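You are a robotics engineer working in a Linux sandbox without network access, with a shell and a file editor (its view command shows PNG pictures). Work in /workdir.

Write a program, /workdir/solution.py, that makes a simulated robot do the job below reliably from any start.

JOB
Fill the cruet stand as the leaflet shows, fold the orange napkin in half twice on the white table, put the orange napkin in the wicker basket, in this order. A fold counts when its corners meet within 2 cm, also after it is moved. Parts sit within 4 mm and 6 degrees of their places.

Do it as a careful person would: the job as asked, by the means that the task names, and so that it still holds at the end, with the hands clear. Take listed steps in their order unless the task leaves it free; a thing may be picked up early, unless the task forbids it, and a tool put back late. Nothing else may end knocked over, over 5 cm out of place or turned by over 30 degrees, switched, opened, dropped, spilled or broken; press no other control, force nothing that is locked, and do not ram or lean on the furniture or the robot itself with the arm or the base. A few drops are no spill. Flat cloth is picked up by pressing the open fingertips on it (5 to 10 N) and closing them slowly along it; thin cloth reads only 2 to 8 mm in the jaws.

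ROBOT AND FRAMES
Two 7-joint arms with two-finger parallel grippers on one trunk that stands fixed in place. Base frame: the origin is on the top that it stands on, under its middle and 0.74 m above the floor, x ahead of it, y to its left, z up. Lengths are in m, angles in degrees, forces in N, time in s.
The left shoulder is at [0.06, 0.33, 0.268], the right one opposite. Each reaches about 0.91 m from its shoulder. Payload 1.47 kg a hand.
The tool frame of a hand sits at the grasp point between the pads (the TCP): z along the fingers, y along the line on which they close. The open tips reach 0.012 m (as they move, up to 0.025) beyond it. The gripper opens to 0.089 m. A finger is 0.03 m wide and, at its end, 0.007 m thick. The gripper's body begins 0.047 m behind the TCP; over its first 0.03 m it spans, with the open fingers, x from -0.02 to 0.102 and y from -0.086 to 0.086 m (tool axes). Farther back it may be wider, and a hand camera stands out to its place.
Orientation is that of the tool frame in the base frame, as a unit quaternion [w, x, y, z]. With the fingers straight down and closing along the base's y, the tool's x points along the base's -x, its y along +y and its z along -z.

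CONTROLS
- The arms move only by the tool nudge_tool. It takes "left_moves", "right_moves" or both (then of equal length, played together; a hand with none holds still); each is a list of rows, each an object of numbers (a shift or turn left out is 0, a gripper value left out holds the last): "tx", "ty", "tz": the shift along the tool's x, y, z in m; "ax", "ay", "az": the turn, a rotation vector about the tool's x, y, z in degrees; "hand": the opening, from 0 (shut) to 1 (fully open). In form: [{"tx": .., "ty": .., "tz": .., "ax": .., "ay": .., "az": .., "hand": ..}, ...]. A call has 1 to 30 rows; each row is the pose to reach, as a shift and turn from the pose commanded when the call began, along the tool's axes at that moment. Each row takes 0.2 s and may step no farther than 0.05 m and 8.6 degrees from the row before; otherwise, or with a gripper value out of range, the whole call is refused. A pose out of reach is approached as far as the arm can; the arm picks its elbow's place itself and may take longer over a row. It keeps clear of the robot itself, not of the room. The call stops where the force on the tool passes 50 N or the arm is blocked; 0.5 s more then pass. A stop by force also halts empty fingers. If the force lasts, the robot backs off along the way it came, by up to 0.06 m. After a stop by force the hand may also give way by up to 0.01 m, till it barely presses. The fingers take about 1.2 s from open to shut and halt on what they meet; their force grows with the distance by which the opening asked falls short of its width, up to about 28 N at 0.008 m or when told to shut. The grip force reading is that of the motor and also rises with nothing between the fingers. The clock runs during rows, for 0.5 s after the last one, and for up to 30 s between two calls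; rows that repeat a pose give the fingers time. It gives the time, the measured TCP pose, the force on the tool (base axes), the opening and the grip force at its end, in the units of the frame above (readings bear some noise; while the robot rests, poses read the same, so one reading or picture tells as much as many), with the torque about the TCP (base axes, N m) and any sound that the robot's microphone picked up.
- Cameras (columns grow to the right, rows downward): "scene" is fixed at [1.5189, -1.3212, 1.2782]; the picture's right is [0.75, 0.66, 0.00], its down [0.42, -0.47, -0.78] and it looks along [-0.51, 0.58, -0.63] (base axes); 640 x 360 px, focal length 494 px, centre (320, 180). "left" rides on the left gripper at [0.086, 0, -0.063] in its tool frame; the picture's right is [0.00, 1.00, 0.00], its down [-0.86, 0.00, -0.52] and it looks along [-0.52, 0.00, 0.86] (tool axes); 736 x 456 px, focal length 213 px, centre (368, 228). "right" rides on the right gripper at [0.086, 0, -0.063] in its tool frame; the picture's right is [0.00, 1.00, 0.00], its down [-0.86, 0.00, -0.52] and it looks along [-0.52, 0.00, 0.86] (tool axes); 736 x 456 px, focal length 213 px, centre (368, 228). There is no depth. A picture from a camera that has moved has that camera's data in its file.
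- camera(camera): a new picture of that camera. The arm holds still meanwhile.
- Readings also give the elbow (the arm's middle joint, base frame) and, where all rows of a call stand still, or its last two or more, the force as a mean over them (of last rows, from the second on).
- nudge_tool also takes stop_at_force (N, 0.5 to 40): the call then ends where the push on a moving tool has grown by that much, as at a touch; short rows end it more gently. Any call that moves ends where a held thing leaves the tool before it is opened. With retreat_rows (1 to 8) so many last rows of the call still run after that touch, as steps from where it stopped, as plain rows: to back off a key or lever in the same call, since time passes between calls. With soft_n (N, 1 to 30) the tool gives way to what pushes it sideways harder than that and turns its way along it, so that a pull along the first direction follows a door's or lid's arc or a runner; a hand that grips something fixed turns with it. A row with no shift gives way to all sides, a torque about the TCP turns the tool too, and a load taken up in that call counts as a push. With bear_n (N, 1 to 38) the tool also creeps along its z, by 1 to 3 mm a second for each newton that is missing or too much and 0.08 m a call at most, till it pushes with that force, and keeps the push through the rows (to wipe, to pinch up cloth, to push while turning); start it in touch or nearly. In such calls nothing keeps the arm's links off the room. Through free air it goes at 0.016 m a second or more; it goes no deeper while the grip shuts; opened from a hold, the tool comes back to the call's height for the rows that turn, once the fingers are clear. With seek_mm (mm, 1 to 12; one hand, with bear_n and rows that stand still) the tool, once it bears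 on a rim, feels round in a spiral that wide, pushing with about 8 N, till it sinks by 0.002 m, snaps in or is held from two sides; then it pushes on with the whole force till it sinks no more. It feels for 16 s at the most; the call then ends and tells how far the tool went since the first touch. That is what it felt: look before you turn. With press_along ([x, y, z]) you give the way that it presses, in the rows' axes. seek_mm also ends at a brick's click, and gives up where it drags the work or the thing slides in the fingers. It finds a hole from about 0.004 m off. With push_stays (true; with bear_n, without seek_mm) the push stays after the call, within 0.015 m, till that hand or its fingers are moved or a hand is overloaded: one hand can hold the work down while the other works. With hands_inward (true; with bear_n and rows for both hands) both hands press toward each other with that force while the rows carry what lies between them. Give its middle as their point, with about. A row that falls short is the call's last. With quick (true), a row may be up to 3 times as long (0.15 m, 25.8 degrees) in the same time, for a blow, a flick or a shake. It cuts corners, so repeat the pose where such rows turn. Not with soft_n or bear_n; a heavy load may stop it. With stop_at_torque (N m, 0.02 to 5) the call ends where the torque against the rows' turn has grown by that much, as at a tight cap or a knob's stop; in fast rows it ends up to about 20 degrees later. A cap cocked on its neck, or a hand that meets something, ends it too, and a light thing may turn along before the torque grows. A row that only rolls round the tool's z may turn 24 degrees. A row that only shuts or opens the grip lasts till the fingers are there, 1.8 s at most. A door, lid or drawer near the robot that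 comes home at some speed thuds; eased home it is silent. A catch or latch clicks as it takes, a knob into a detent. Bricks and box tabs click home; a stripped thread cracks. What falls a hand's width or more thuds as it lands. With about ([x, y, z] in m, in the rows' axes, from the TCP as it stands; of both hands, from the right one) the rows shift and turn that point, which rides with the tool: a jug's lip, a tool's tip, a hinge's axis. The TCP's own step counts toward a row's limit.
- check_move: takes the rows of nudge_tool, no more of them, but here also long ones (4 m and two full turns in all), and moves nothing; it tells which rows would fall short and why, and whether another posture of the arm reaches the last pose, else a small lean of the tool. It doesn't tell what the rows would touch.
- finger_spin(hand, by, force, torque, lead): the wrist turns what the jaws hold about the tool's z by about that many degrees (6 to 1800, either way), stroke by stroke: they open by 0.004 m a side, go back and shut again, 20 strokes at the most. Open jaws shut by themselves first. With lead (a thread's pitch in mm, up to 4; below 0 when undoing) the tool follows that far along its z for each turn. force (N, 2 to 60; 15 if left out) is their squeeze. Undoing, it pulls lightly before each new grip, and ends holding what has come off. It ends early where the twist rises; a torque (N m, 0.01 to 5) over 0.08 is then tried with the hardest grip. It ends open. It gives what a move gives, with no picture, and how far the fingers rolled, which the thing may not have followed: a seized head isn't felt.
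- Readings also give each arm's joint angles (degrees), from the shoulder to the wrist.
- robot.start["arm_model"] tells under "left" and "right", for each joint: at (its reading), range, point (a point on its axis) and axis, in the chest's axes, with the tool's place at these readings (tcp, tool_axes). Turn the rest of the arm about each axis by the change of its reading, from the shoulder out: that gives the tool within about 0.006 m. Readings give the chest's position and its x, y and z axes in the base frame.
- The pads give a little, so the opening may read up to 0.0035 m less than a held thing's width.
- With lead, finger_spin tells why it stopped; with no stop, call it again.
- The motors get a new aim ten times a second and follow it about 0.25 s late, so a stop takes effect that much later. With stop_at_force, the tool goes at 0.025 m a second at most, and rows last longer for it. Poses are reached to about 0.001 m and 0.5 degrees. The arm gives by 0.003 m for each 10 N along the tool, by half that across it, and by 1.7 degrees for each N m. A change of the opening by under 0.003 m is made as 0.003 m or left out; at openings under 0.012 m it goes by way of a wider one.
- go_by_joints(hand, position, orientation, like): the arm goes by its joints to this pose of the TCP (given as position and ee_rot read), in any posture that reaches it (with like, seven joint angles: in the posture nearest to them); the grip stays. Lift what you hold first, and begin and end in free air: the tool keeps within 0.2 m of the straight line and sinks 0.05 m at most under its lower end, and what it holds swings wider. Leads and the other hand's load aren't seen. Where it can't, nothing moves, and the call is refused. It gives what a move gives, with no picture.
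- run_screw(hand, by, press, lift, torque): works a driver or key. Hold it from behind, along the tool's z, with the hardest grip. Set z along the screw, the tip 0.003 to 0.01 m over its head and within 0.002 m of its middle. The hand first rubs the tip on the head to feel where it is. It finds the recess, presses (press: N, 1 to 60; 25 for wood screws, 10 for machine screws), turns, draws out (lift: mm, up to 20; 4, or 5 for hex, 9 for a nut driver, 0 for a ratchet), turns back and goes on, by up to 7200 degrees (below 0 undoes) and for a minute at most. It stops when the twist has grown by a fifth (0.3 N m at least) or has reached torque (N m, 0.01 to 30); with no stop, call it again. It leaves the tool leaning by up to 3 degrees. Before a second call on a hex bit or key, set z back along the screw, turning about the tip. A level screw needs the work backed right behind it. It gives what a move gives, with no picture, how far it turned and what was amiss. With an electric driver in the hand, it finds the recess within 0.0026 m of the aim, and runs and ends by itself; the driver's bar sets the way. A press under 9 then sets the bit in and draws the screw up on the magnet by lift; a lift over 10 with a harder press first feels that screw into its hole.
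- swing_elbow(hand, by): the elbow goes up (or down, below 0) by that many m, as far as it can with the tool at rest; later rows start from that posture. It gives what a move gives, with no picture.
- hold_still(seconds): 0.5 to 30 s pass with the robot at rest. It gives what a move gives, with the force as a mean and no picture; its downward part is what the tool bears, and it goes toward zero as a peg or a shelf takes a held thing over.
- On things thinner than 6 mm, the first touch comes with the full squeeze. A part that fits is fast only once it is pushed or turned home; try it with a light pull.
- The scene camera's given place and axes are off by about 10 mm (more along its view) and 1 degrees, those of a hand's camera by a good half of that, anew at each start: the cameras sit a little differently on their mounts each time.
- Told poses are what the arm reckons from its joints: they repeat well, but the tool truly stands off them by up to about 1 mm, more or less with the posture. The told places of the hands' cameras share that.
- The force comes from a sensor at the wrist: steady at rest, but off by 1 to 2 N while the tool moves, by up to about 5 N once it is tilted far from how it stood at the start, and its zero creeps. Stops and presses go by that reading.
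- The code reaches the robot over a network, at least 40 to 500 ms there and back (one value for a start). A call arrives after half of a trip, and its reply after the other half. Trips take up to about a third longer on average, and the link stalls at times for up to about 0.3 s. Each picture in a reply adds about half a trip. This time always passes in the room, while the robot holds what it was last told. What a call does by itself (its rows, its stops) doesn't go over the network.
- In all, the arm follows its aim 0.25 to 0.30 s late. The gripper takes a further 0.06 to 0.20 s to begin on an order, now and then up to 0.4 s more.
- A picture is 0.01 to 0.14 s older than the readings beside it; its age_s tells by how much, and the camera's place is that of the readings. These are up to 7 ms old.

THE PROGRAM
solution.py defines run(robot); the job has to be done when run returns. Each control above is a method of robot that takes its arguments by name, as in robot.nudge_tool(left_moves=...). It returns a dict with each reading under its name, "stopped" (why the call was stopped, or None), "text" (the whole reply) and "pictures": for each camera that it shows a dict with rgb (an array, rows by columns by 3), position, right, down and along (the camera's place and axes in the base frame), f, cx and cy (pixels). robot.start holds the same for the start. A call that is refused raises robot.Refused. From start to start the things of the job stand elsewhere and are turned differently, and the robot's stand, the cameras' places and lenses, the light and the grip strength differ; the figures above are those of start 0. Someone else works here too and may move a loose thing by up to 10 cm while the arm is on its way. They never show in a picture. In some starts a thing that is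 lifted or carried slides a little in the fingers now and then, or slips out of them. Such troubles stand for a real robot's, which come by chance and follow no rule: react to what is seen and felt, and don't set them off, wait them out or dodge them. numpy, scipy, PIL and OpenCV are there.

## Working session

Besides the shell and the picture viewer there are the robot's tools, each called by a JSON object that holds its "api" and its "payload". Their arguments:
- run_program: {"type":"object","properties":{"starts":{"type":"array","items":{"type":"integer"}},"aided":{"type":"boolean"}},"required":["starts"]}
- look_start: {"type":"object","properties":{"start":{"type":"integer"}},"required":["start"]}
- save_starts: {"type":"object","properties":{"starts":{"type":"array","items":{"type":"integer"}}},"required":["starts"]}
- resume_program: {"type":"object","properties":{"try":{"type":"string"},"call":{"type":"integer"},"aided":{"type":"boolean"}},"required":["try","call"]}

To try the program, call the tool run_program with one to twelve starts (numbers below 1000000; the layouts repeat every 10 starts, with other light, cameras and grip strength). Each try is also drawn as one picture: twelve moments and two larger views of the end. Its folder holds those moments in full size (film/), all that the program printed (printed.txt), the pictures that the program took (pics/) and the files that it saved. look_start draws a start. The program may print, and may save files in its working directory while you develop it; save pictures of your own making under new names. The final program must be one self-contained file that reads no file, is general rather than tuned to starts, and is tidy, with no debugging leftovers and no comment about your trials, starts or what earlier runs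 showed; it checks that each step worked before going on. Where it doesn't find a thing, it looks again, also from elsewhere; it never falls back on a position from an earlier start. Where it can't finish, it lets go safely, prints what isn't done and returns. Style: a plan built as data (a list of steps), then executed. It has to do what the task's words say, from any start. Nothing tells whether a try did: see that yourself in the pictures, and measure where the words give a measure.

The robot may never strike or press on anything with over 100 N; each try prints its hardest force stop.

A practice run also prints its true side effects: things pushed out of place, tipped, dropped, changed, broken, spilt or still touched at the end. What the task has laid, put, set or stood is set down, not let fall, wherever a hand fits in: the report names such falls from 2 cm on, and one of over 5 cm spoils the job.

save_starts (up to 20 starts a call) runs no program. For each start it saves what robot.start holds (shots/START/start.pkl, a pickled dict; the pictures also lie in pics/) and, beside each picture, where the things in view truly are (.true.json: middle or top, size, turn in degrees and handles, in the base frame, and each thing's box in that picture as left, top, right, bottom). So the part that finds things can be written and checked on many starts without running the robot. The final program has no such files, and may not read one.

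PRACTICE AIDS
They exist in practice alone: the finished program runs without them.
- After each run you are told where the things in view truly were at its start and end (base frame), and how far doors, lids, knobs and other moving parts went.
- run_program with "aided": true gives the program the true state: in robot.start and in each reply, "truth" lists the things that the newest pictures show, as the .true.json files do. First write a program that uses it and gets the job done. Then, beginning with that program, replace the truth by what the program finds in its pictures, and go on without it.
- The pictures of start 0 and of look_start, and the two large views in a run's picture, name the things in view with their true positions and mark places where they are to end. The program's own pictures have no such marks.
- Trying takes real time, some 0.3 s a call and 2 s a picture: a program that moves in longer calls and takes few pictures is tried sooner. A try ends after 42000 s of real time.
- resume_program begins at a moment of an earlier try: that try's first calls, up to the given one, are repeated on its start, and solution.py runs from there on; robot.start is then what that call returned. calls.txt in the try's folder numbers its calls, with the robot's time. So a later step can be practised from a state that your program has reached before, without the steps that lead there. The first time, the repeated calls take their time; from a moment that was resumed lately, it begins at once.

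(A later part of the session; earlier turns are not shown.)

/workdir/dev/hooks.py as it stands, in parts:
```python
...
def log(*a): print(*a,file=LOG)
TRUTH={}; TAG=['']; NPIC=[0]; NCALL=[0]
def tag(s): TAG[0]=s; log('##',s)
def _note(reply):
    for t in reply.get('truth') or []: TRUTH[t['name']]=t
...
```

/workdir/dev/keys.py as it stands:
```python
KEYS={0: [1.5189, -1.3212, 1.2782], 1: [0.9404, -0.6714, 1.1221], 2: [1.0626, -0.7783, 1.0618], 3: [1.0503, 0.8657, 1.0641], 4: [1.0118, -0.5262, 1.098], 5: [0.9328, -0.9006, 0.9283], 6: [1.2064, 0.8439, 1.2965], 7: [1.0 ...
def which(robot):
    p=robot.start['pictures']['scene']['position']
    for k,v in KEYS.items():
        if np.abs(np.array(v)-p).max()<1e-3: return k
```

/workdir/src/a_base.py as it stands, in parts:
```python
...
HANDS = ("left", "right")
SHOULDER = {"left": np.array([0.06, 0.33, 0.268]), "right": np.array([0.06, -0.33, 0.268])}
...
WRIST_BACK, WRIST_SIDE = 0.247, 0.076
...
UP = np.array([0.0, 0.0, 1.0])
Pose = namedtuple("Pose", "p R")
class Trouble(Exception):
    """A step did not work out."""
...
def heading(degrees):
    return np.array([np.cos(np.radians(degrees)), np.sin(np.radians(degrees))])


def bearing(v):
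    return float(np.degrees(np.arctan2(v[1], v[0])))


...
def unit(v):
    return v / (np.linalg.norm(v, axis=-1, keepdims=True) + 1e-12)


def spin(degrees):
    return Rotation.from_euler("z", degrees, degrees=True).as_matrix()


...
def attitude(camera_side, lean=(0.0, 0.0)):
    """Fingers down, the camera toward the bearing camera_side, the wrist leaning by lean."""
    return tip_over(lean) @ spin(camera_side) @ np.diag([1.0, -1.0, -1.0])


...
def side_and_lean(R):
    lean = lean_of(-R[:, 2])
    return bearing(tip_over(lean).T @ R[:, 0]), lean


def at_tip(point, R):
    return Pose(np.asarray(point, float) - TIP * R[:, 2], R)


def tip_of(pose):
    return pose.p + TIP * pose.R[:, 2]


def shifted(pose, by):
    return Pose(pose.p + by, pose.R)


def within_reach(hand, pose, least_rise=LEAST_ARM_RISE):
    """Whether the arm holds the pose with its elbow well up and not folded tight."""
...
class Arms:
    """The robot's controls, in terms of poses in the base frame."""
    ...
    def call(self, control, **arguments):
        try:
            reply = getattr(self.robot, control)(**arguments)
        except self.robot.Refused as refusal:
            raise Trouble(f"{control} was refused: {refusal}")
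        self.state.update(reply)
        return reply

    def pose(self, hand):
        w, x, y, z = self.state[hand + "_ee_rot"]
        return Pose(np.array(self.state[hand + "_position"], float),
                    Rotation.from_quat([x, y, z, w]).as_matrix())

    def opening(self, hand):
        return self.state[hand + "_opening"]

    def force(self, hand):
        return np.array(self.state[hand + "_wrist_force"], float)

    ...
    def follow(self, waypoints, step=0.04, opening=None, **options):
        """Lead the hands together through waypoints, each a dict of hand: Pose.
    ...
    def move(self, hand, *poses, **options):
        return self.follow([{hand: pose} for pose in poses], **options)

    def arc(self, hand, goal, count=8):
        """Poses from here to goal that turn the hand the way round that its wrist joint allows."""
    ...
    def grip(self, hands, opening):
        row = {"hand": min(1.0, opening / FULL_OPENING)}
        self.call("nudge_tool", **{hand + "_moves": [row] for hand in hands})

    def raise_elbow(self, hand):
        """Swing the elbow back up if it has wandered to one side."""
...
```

View /workdir/view/a.png

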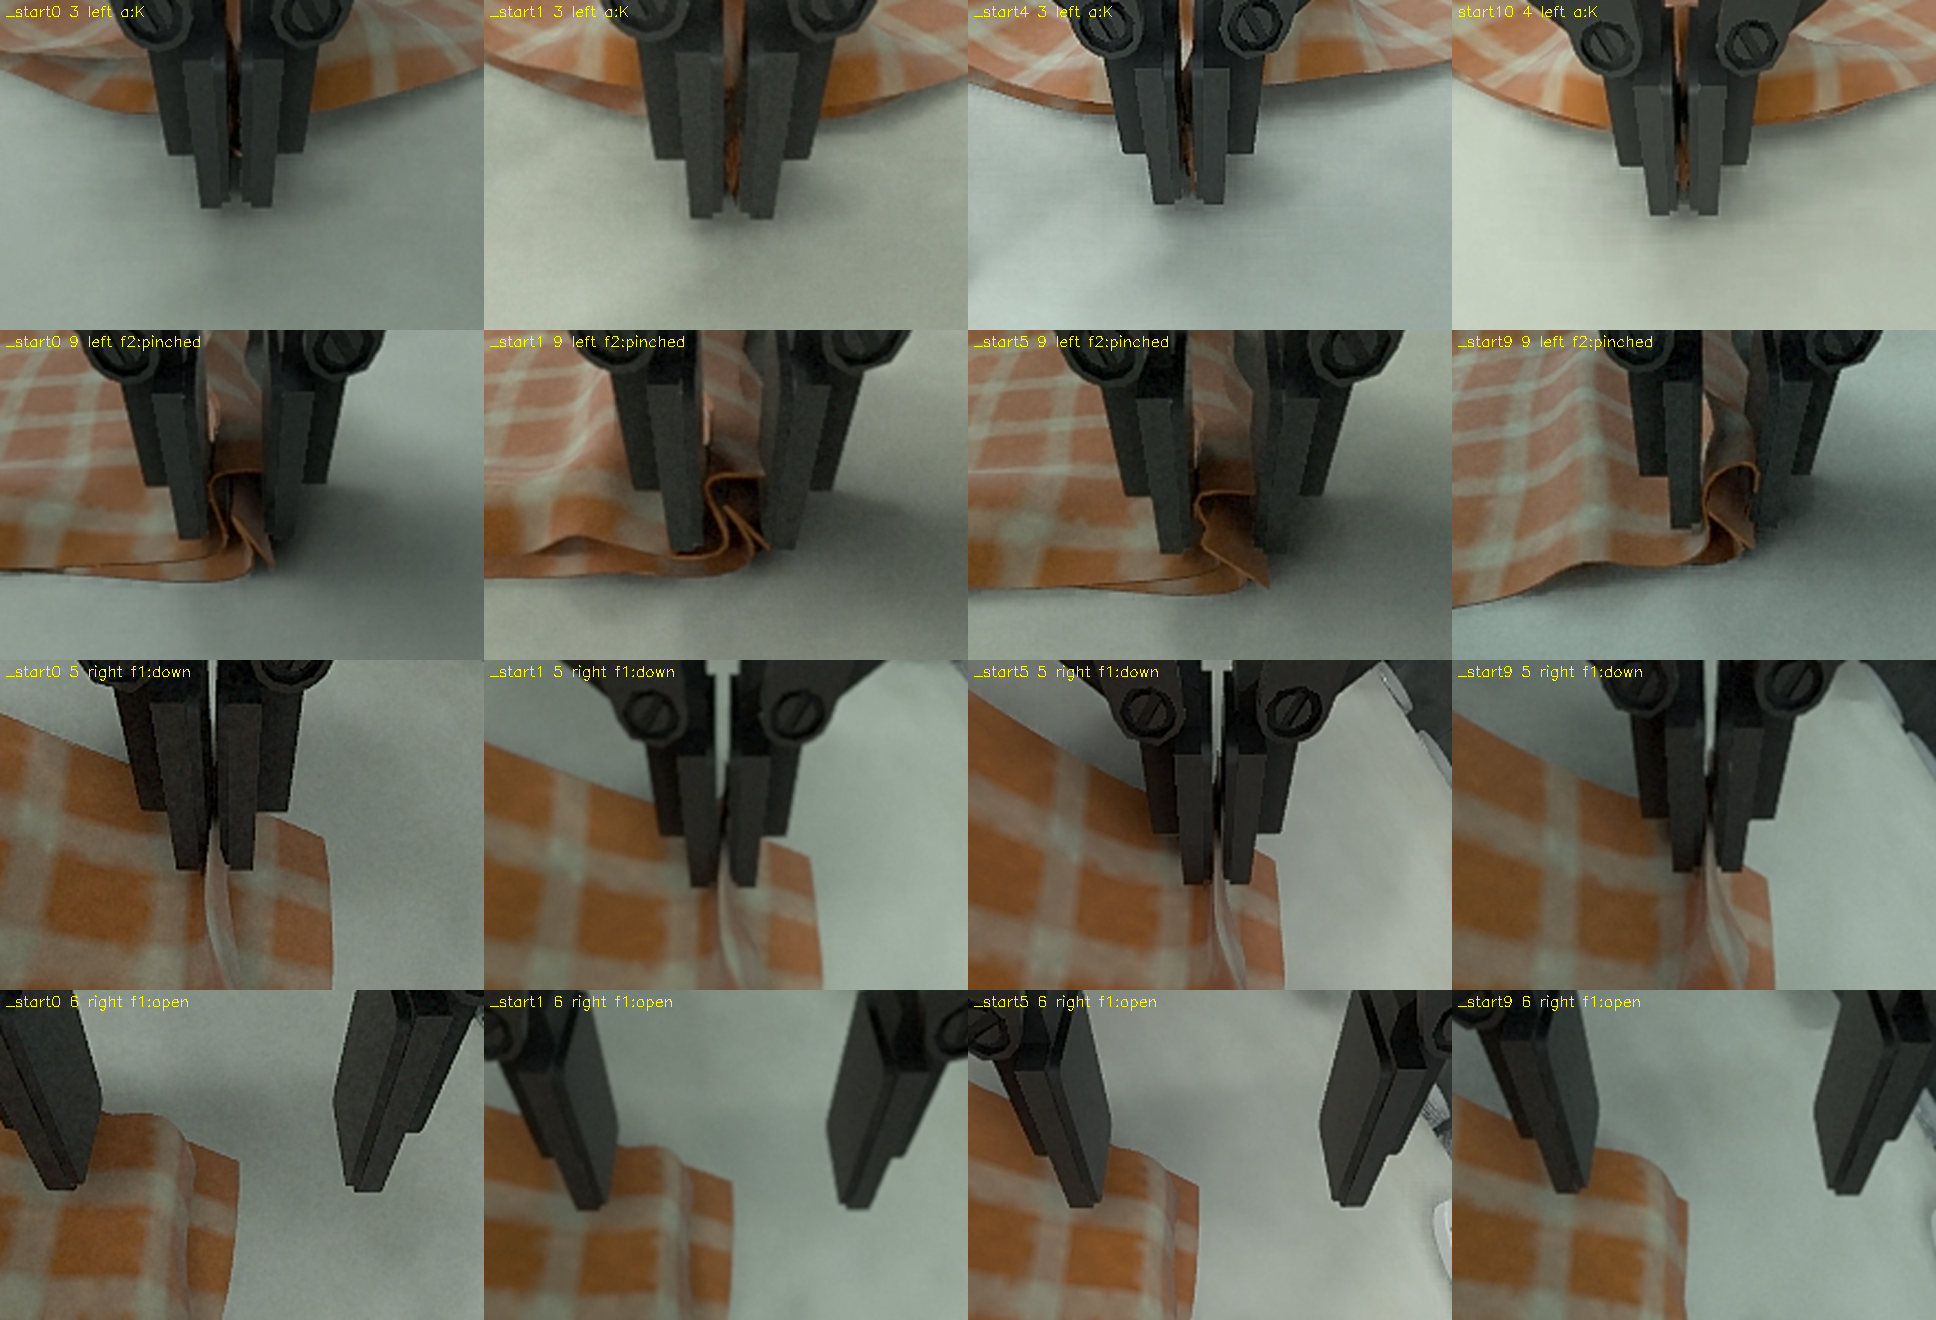

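```bash
cd /workdir
cat > dev/e13.py <<'E'
SIGN={'right':-1,'left':1}
ext=lambda o: 0.025-0.055*(1-np.sqrt(1-(max(0,o-0.018)/0.11)**2))
def reach(h,tip,side,lean=(0,0),pitch_only=False):
    tip=np.asarray(tip,float); home=(SHOULDER[h]-tip)[:2]; t=unit(home)*(1 if np.linalg.norm(home)>0.45 else -1)
    if pitch_only: t=heading(side)*np.sign(heading(side)@t)
    for more in range(0,46,2):
        P=at_tip(tip,attitude(side,np.asarray(lean,float)+t*more))
        if within_reach(h,P,15 if tip[0]>0.6 else 20) and np.linalg.norm((P.p-WRIST_BACK*P.R[:,2]-SHOULDER[h])[:2])>(0.25 if tip[2]<0.2 else 0.2): return shifted(P,UP*0.015*abs(P.R[2,0]))
    raise Trouble(f'{h} cannot reach {tip}')
STYLE=[None]; FR=[np.eye(3)]
def pair(mid,D,width,z,roll=0,table=False):
    W=heading(D+90); P={}; sides,out,splay={'f1':((90,-90),0,0),'f2':((-90,90),7,14),'c':((-90,90),7,14)}[STYLE[0]]
    for h,side in zip(('right','left'),sides):
        g=SIGN[h]
        P[h]=reach(h,np.r_[mid+g*W*width/2,z],D+side,g*W*out-heading(D)*roll,table)
        if splay: out=max(0,splay-g*W@side_and_lean(P[h].R)[1])
    return P
def run(robot):
    k=which(robot); A=Arms(robot); _note(robot.start)
    # squaring depth, depth at its end, bear, release lean, lateral compensation
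    V={0:(.032,.010,6,40,.5),1:(.026,.008,6,40,.5),2:(.032,.014,6,40,1),3:(.036,.014,6,40,.5),4:(.032,.010,4,40,1),5:(.026,.008,4,40,.5),
       6:(.032,.010,8,40,.5),7:(.032,.010,6,25,1),8:(.026,.008,6,40,1),9:(.036,.010,4,25,.5),10:(.032,.010,6,40,1.3),12:(.028,.012,8,40,1.3)}[k]
    print(V); ix=[]; DEPTH=0.047; LH=0.30
    def pic(s,*cs):
        for c in cs: tag(s); A.call('camera',camera=c)
        t=TRUTH['orange napkin']; log(s,'own',t['own_corners'],'out',t['corners'],t['top_z'],t['lies_open'])
        return np.array(t['own_corners'])
    f=lambda v: '(%d,%d,%d)'%tuple(np.round(1000*v)) if len(v)>2 and abs(v[2])>0.006 else '(%d,%d)'%tuple(np.round(1000*v[:2]))
    def say(name,C):
        n=C[ix]@FR[0].T; D=max(np.linalg.norm(a-b) for a in n for b in n)
        print(name,'R',f(n[0]-n[2]),'L',f(n[1]-n[3]),*(('R-L',f((n[0]+n[2]-n[1]-n[3])/2),'max',int(D*1000)) if D<0.2 else ()),'z',int(1000*TRUTH['orange napkin']['top_z']))
    def go(goal,op=None):
        L={h:A.arc(h,goal[h]) for h in goal}; A.follow([{h:L[h][i] for h in L} for i in range(8)],step=0.045,opening=op)
    def only(P,hs): return {h:P[h] for h in hs}
    def press(hs,mid,D,width,op,t,bear):
        U=heading(D); at=lambda z: only(pair(mid,D,width,z,np.degrees(np.arctan(t/(op+0.007))),True),hs)
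        A.follow([at(0.032)]*1,opening=op,step=0.03)
        if any(abs(A.opening(h)-op)>0.002 for h in hs): A.grip(hs,op)
        A.follow([at(0.008+t+ext(op)-0.025)],step=0.008)
        zero={h:(A.force(h),np.array(A.state[h+'_torque'])) for h in hs}; turn={h:0.0 for h in hs}
        for it in range(7):
            A.call('nudge_tool',**{h+'_moves':[{'ax':turn[h]}]*(6 if it==0 else 4) for h in hs},bear_n=bear,push_stays=True); lev={}
            for h in hs:
                R=A.pose(h).R; F=A.force(h)-zero[h][0]; M=np.array(A.state[h+'_torque'])-zero[h][1]-np.cross(R[:,2]*ext(op),F)
                lev[h]=M@R[:,0]/max(F[2],2)/(op/2+0.003); turn[h]=float(np.clip(lev[h],-1,1)*0.035/(op+0.007)*(abs(lev[h])>0.35))
            rolls={h:float(-U@side_and_lean(A.pose(h).R)[1]) for h in hs}
            log('level',[round(float(v),2) for v in lev.values()],[round(v,2) for v in rolls.values()],[round(float(tip_of(A.pose(h))[2]),4) for h in hs])
            if not any(turn.values()): break
        return {h:max(0,np.tan(np.radians(rolls[h])))*(op+0.007) for h in hs},it
    def squeeze(T,D,to,fixed,bear):
        M={}; U=heading(D); n=max(5,int(max(A.opening(h)-to for h in T)/0.005))
        for h,t in T.items():
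            P=A.pose(h); o0=A.opening(h); s=np.sign(P.R[:2,1]@U); finger=lambda o: np.array([0,fixed*s*o/2,ext(o)]); rows=[]
            tilt=lambda o: np.degrees(np.arctan(t/(o+0.007)))
            for o in np.linspace(o0,to,n+1)[1:]:
                a=-s*(tilt(max(o,0.025 if to==0 else 0))-tilt(o0)); Q=Rotation.from_euler('x',a,degrees=True).as_matrix(); d=finger(o0)-Q@finger(o)
                rows.append(dict(tx=d[0],ty=d[1],tz=d[2],ax=a,hand=max(o,0.014)/0.089 if o>0 else 0.0))
            M[h+'_moves']=rows+[rows[-1]]*3
        rep=A.call('nudge_tool',**M,bear_n=bear)
        if rep['stopped']: print('  stopped',rep['stopped'][:60])
    def square(name,hs,e,D,width,layers):
        U=heading(D); gap=0.005; op=V[0]+gap
        T,it=press(hs,e+U*(V[0]-op/2),D,width,op,0.0008*layers,V[2]); pic(name+':sq0',hs[0])
        squeeze(T,D,V[1]+gap,-1,V[2]); pic(name+':sq1',hs[0]); o=[A.opening(h) for h in hs]
        A.follow([{h:shifted(A.pose(h),UP*0.032) for h in hs}],step=0.012)
        C=pic(name+':sq',*hs); say(f' sq{it} t{[round(float(v)*1000,1) for v in T.values()]}',C); return C
    def take(name,e,D,width,layers,clear):
        U,W=heading(D),heading(D+90); op=DEPTH+clear
        T,it=press(HANDS,e+U*(DEPTH-op/2),D,width,op,0.0008*layers,6)
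        squeeze(T,D,0,1,6)
        rows=[{'tz':z,'hand':0.0} for z in (-0.002,-0.004,-0.005,-0.005,-0.006,-0.006)]
        A.call('nudge_tool',**{h+'_moves':rows for h in HANDS}); pic(name+':pinched','left','right')
        P={h:tip_of(A.pose(h))[:2] for h in HANDS}; mid=(P['left']+P['right'])/2; width=(P['left']-P['right'])@W-0.004
        A.follow([pair(mid,D,width,0.04)],step=0.008)
        print(name,'it',it,'t',[round(float(v)*1000,1) for v in T.values()],'o',[A.opening(h) for h in HANDS])
        return mid,width
    def over(e,D,width):
        go(pair(e+heading(D)*0.015,D,width,0.16,0,True),0.04)
        for h in HANDS: A.raise_elbow(h)
    def lay(o,width,D=0):
        U=heading(D); at=lambda s,z: pair(o+U*s,D,width,z)
        A.follow([at(0,LH+0.02)],step=0.025); A.call('hold_still',seconds=0.5)
        A.follow([at(0,LH+0.003),at(0.055,LH-0.02),at(0.235,0.11),at(0.14,0.11)],step=0.025)
    def free(name,mid,D,width,z,wide,lean):
        U=heading(D); z+=0.009*np.sin(np.radians(lean))
        A.follow([pair(mid+U*s,D,width+0.002,z+h,-lean*t,name!='c' and h<0.05) for s,h,t in ((0.057,0.07,0.3),(0.017,0.03,0.8))][name=='c':],step=0.02)
        A.follow([pair(mid,D,width+0.002,z,-lean,name!='c')],step=0.008); M={}
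        for h in HANDS:
            R=A.pose(h).R; rows=[]; s=np.sign(R[:2,1]@U)
            for o in np.linspace(0.004,wide,8)[1:]: rows.append(dict(ty=-s*o/2,tz=0.025-ext(o),hand=max(o,0.014)/0.089))
            M[h+'_moves']=rows+[rows[-1]]*2
        A.call('nudge_tool',**M)
        A.follow([{h:shifted(A.pose(h),UP*0.04) for h in HANDS},pair(mid-U*wide/2,D,width,0.15 if name=='c' else 0.08)],step=0.02)
        return pic(name+':done','left','right')
    try:
        ty=TRUTH['white table']['top'][1]; B=TRUTH['wicker basket inside']; b=np.array(B['top'][:2])
        C=np.array(TRUTH['orange napkin']['own_corners'])[:,:2]; c=C.mean(0)
        ix+=[int(np.argmax((C-c)@np.array(d))) for d in [(-1,-1),(-1,1),(1,-1),(1,1)]]; nr,nl,fr,fl=C[ix]
        ac=bearing(nl-nr+fl-fr); goal=np.array([0.49,ty+0.36])
        A.follow([{h:Pose(np.r_[A.pose(h).p[:2],0.36],A.pose(h).R) for h in HANDS}])
        A.move('right',Pose(np.array([0.5,A.pose('right').p[1],0.36]),A.pose('right').R))
        at=lambda c,a,z: at_tip(np.r_[c,z],attitude(a-180))
        go({'left':at(c,ac,0.22),'right':at_tip([0.5,-0.2,0.33],attitude(90))},0.07); A.raise_elbow('right'); A.raise_elbow('left')
        A.move('left',at(c,ac,0.015)); A.move('left',at(c,ac,-0.002),step=0.006)
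        A.call('nudge_tool',left_moves=[{}]*3,bear_n=5); z=tip_of(A.pose('left'))[2]
        A.move('left',at(goal,90,z),step=0.02,bear_n=5)
        A.move('left',at(goal,90,0.03),at(goal+[0,0.05],90,0.22))
        C=pic('sl:done','left'); nr,nl,fr,fl=C[ix,:2]
        # fold 1
        STYLE[0]='f1'; D=bearing(nl-nr)-90; w=np.linalg.norm(nl-nr)-0.04; over((nr+nl)/2,D,w); mid,w=take('f1',(nr+nl)/2,D,w,1,0.007)
        K=np.array([0.29,min(max(0.19,ty+0.13),ty+0.285)]); D1=42+(K[1]-0.17)*100-90; o=K+heading(D1+90)*0.1715
        A.follow([pair(mid+[0.05,0],D,w,0.2)]+[pair((mid+[0.05,0])*(1-t)+o*t,D+(D1-D)*t,w,LH+0.02) for t in (0.25,0.5,0.75,1)],step=0.03)
        lay(o,w,D1); C=pic('f1:laid','left','right'); r,l=C[ix[2],:2],C[ix[3],:2]; D=bearing(l-r)-90; U=heading(D); W=heading(D+90); e=(r+l)/2
        FR[0]=spin(-D)
        C=free('f1',e+W*((o-e)@W)*(1-V[4])+U*0.043,D,w,0.006,0.056,V[3]); say('FOLD1',C)
        n=C[ix,:2]; r,l=[min(n[i],n[i+2],key=lambda p:p@U) for i in (0,1)]; r=r+W*(max(n[0]@W,n[2]@W)-r@W); l=l+W*(min(n[1]@W,n[3]@W)-l@W)
        C=square('f1',HANDS,(r+l)/2,bearing(l-r)-90,np.linalg.norm(l-r)-0.04,2)
        A.follow([pair((r+l)/2,D,w,0.16)])
        # fold 2
        STYLE[0]='f2'; n=C[ix,:2]; U=unit(n[1]+n[3]-n[0]-n[2]); D=bearing(U); W=heading(D+90); w=0.122
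        def end(C,which):
            n=C[ix,:2][which]; return U*(n@U).min()+W*(np.median(n@W)-0.019-w/2)
        e=end(C,[0,2]); tag('f2:go')
        go({'right':pair(e,D,w,0.16,0,True)['right'],'left':reach('left',np.r_[e+U*0.15+W*0.1,0.2],D+90)},0.04); over(e,D,w)
        C=square('f2',('left',),e,D,w,2); e=end(C,[0,2])
        mid,w=take('f2',e,D,w,2,0.008); side=((C[ix[0],:2]+C[ix[2],:2])/2-mid)@W
        y1=max(ty+0.05,0.06); o=np.array([0.35,y1+0.083]); FR[0]=np.eye(3)
        A.follow([pair(mid+(o-mid)*t,D*(1-t),w,0.1+(LH-0.08)*min(1,1.3*t)) for t in np.arange(0,9)/8],step=0.03); C=pic('f2:hang','left')
        if abs(C[ix[0],2]-C[ix[2],2])>0.04: raise Trouble('layer lost')
        lay(o,w); C=pic('f2:laid','left'); n=C[ix]; e=(n[1]+n[3])[:2]/2
        print(' pair',f(n[1]-n[3]),'at',f(e-o-[0,side]))
        D=0; U=heading(D); W=heading(90); e=e-W*side
        C=free('f2',e+U*0.043,D,w,0.008,0.056,V[3]); say('FOLD2',C)
        # carry
        w=0.12; C=square('c',HANDS,end(C,[0,1,2,3]),0,w,4)
        mid,w=take('c',end(C,[0,1,2,3]),0,w,4,0.008)
        A.follow([pair(mid+[0.05,0],0,w,0.13),pair(mid+[0.12,0],0,w,0.2)],step=0.025); C=pic('c:up','left','right'); say(' up',C)
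        D=B['yaw']-90; U=heading(D); e=b-U*0.078
        A.follow([pair(np.array([0.72,mid[1]]),0,w,0.2),pair(e+U*0.16,D,w,0.2)],step=0.025); pic('c:hang','left','right')
        A.follow([pair(e+U*s,D,w,z) for s,z in ((0.165,0.14),(0.135,0.105))],step=0.02)
        C=free('c',e+U*0.043,D,w,0.008,0.032,0); say('BASKET',C)
    except Trouble as e:
        print('TROUBLE',TAG[0],e); pic('trouble','right','left')
E
cat dev/mock12.py; cat src/a_base.py dev/keys.py dev/hooks.py dev/e13.py > solution.py
```

```text
import sys; sys.path.insert(0,'/workdir/dev')
from mock import *
import copy, collide, io, contextlib
os.makedirs('/tmp/mock',exist_ok=True); os.chdir('/tmp/mock')
import solution as S
class M(Mock):
    def __init__(s,k):
        super().__init__(k); s.T={t['name']:t for t in s.start['truth']}; s.W=collide.world(s.T); s.near={}
    def nudge_tool(s,left_moves=None,right_moves=None,**kw):
        st0=dict(s.st); n=len(left_moves or right_moves)
        for i in sorted(set(list(range(1,n,3))+[n])):
            s.st=dict(st0); r=super().nudge_tool(left_moves and left_moves[:i],right_moves and right_moves[:i],**kw)
            for h in ('left','right'):
                if abs(s.st[h+'_joint angles'][6])>165: s.near[S.TAG[0]+' J7'+h]=int(s.st[h+'_joint angles'][6])
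            for name,d in collide.gaps(s.st,s.W).items():
                if d<0.015: key=S.TAG[0]+' '+name; s.near[key]=min(s.near.get(key,99),int(d*1000))
        return r
    def camera(s,camera):
        T=copy.deepcopy(s.T); N=T['orange napkin']; ty=T['white table']['top'][1]
        C=np.array(N['own_corners']); sg=np.sign(C[:,:2]-C[:,:2].mean(0)); t=S.TAG[0]
        if t.startswith(('sl','f1:p')): C[:,:2]=[0.49,ty+0.36]+sg*0.1715
        elif t.startswith(('f1','f2:p')): K=np.array([0.29,min(max(0.19,ty+0.12),ty+0.285)]); C[:,:2]=K+S.heading(42+(K[1]-0.17)*100)*0.1715*(1+sg[:,1:])
        else: C[:,0]=0.36; C[:,1]=max(ty+0.05,0.06)+0.165
        N['own_corners']=C.tolist()
        return {'pictures':{camera:s.start['pictures'][camera]},'truth':list(T.values())}
for k in range(10):
    m=M(k); o=io.StringIO()
    with contextlib.redirect_stdout(o): S.run(m)
    print(k,[l for l in o.getvalue().split('\n') if 'TROUBLE' in l],m.near)
```

```bash
cd /workdir && sed -e "s/('f1','f2:p')/('f1','f2:p','f2:sq','f2:hang')/; s/ty+0.12)/ty+0.13)/" dev/mock12.py > dev/mock13.py && timeout 550 python dev/mock13.py
```

```text
0 [] {'f2:sq0 J7left': 166, 'f2:sq1 J7left': 166, 'f2:sq J7left': 165, 'c:hang r-stand': 9}
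1 [] {'f2:sq0 J7left': 165, 'f2:sq1 J7left': 165, 'f2:sq r-stand': 9, 'f2:laid r-stand': 8, 'c:hang r-stand': 3}
2 [] {'f2:go J7left': 165, 'f2:sq0 J7left': 167, 'f2:sq1 J7left': 167, 'f2:sq J7left': 165, 'c:hang r-stand': 3}
3 ['TROUBLE f2:laid right cannot reach [0.403      0.24886738 0.01378509]'] {'c:done J7left': -167, 'f2:laid r-stand': 4}
4 [] {'trouble J7left': -167, 'f2:laid r-stand': 1, 'c:hang r-stand': 3}
5 [] {'f2:sq0 J7left': 166, 'f2:sq1 J7left': 166, 'f2:sq J7left': 165}
6 [] {'f2:sq0 J7left': 166, 'f2:sq1 J7left': 166, 'f2:sq J7left': 165, 'c:hang r-stand': 4}
7 [] {'f2:sq0 J7left': 166, 'f2:sq1 J7left': 166, 'f2:sq J7left': 165, 'c:hang r-stand': 1}
8 [] {'f2:go J7left': 166, 'f2:sq0 J7left': 168, 'f2:sq1 J7left': 168, 'f2:sq J7left': 165}
9 [] {'f2:go J7left': 165, 'f2:sq0 J7left': 168, 'f2:sq1 J7left': 168, 'f2:sq J7left': 165}
```

```bash
cd /workdir && sed -i 's/,3:(.036,.014,6,40,.5)/,16:(.036,.014,6,40,.5)/' dev/e13.py && cat src/a_base.py dev/keys.py dev/hooks.py dev/e13.py > solution.py
```

```text
(no output)
```

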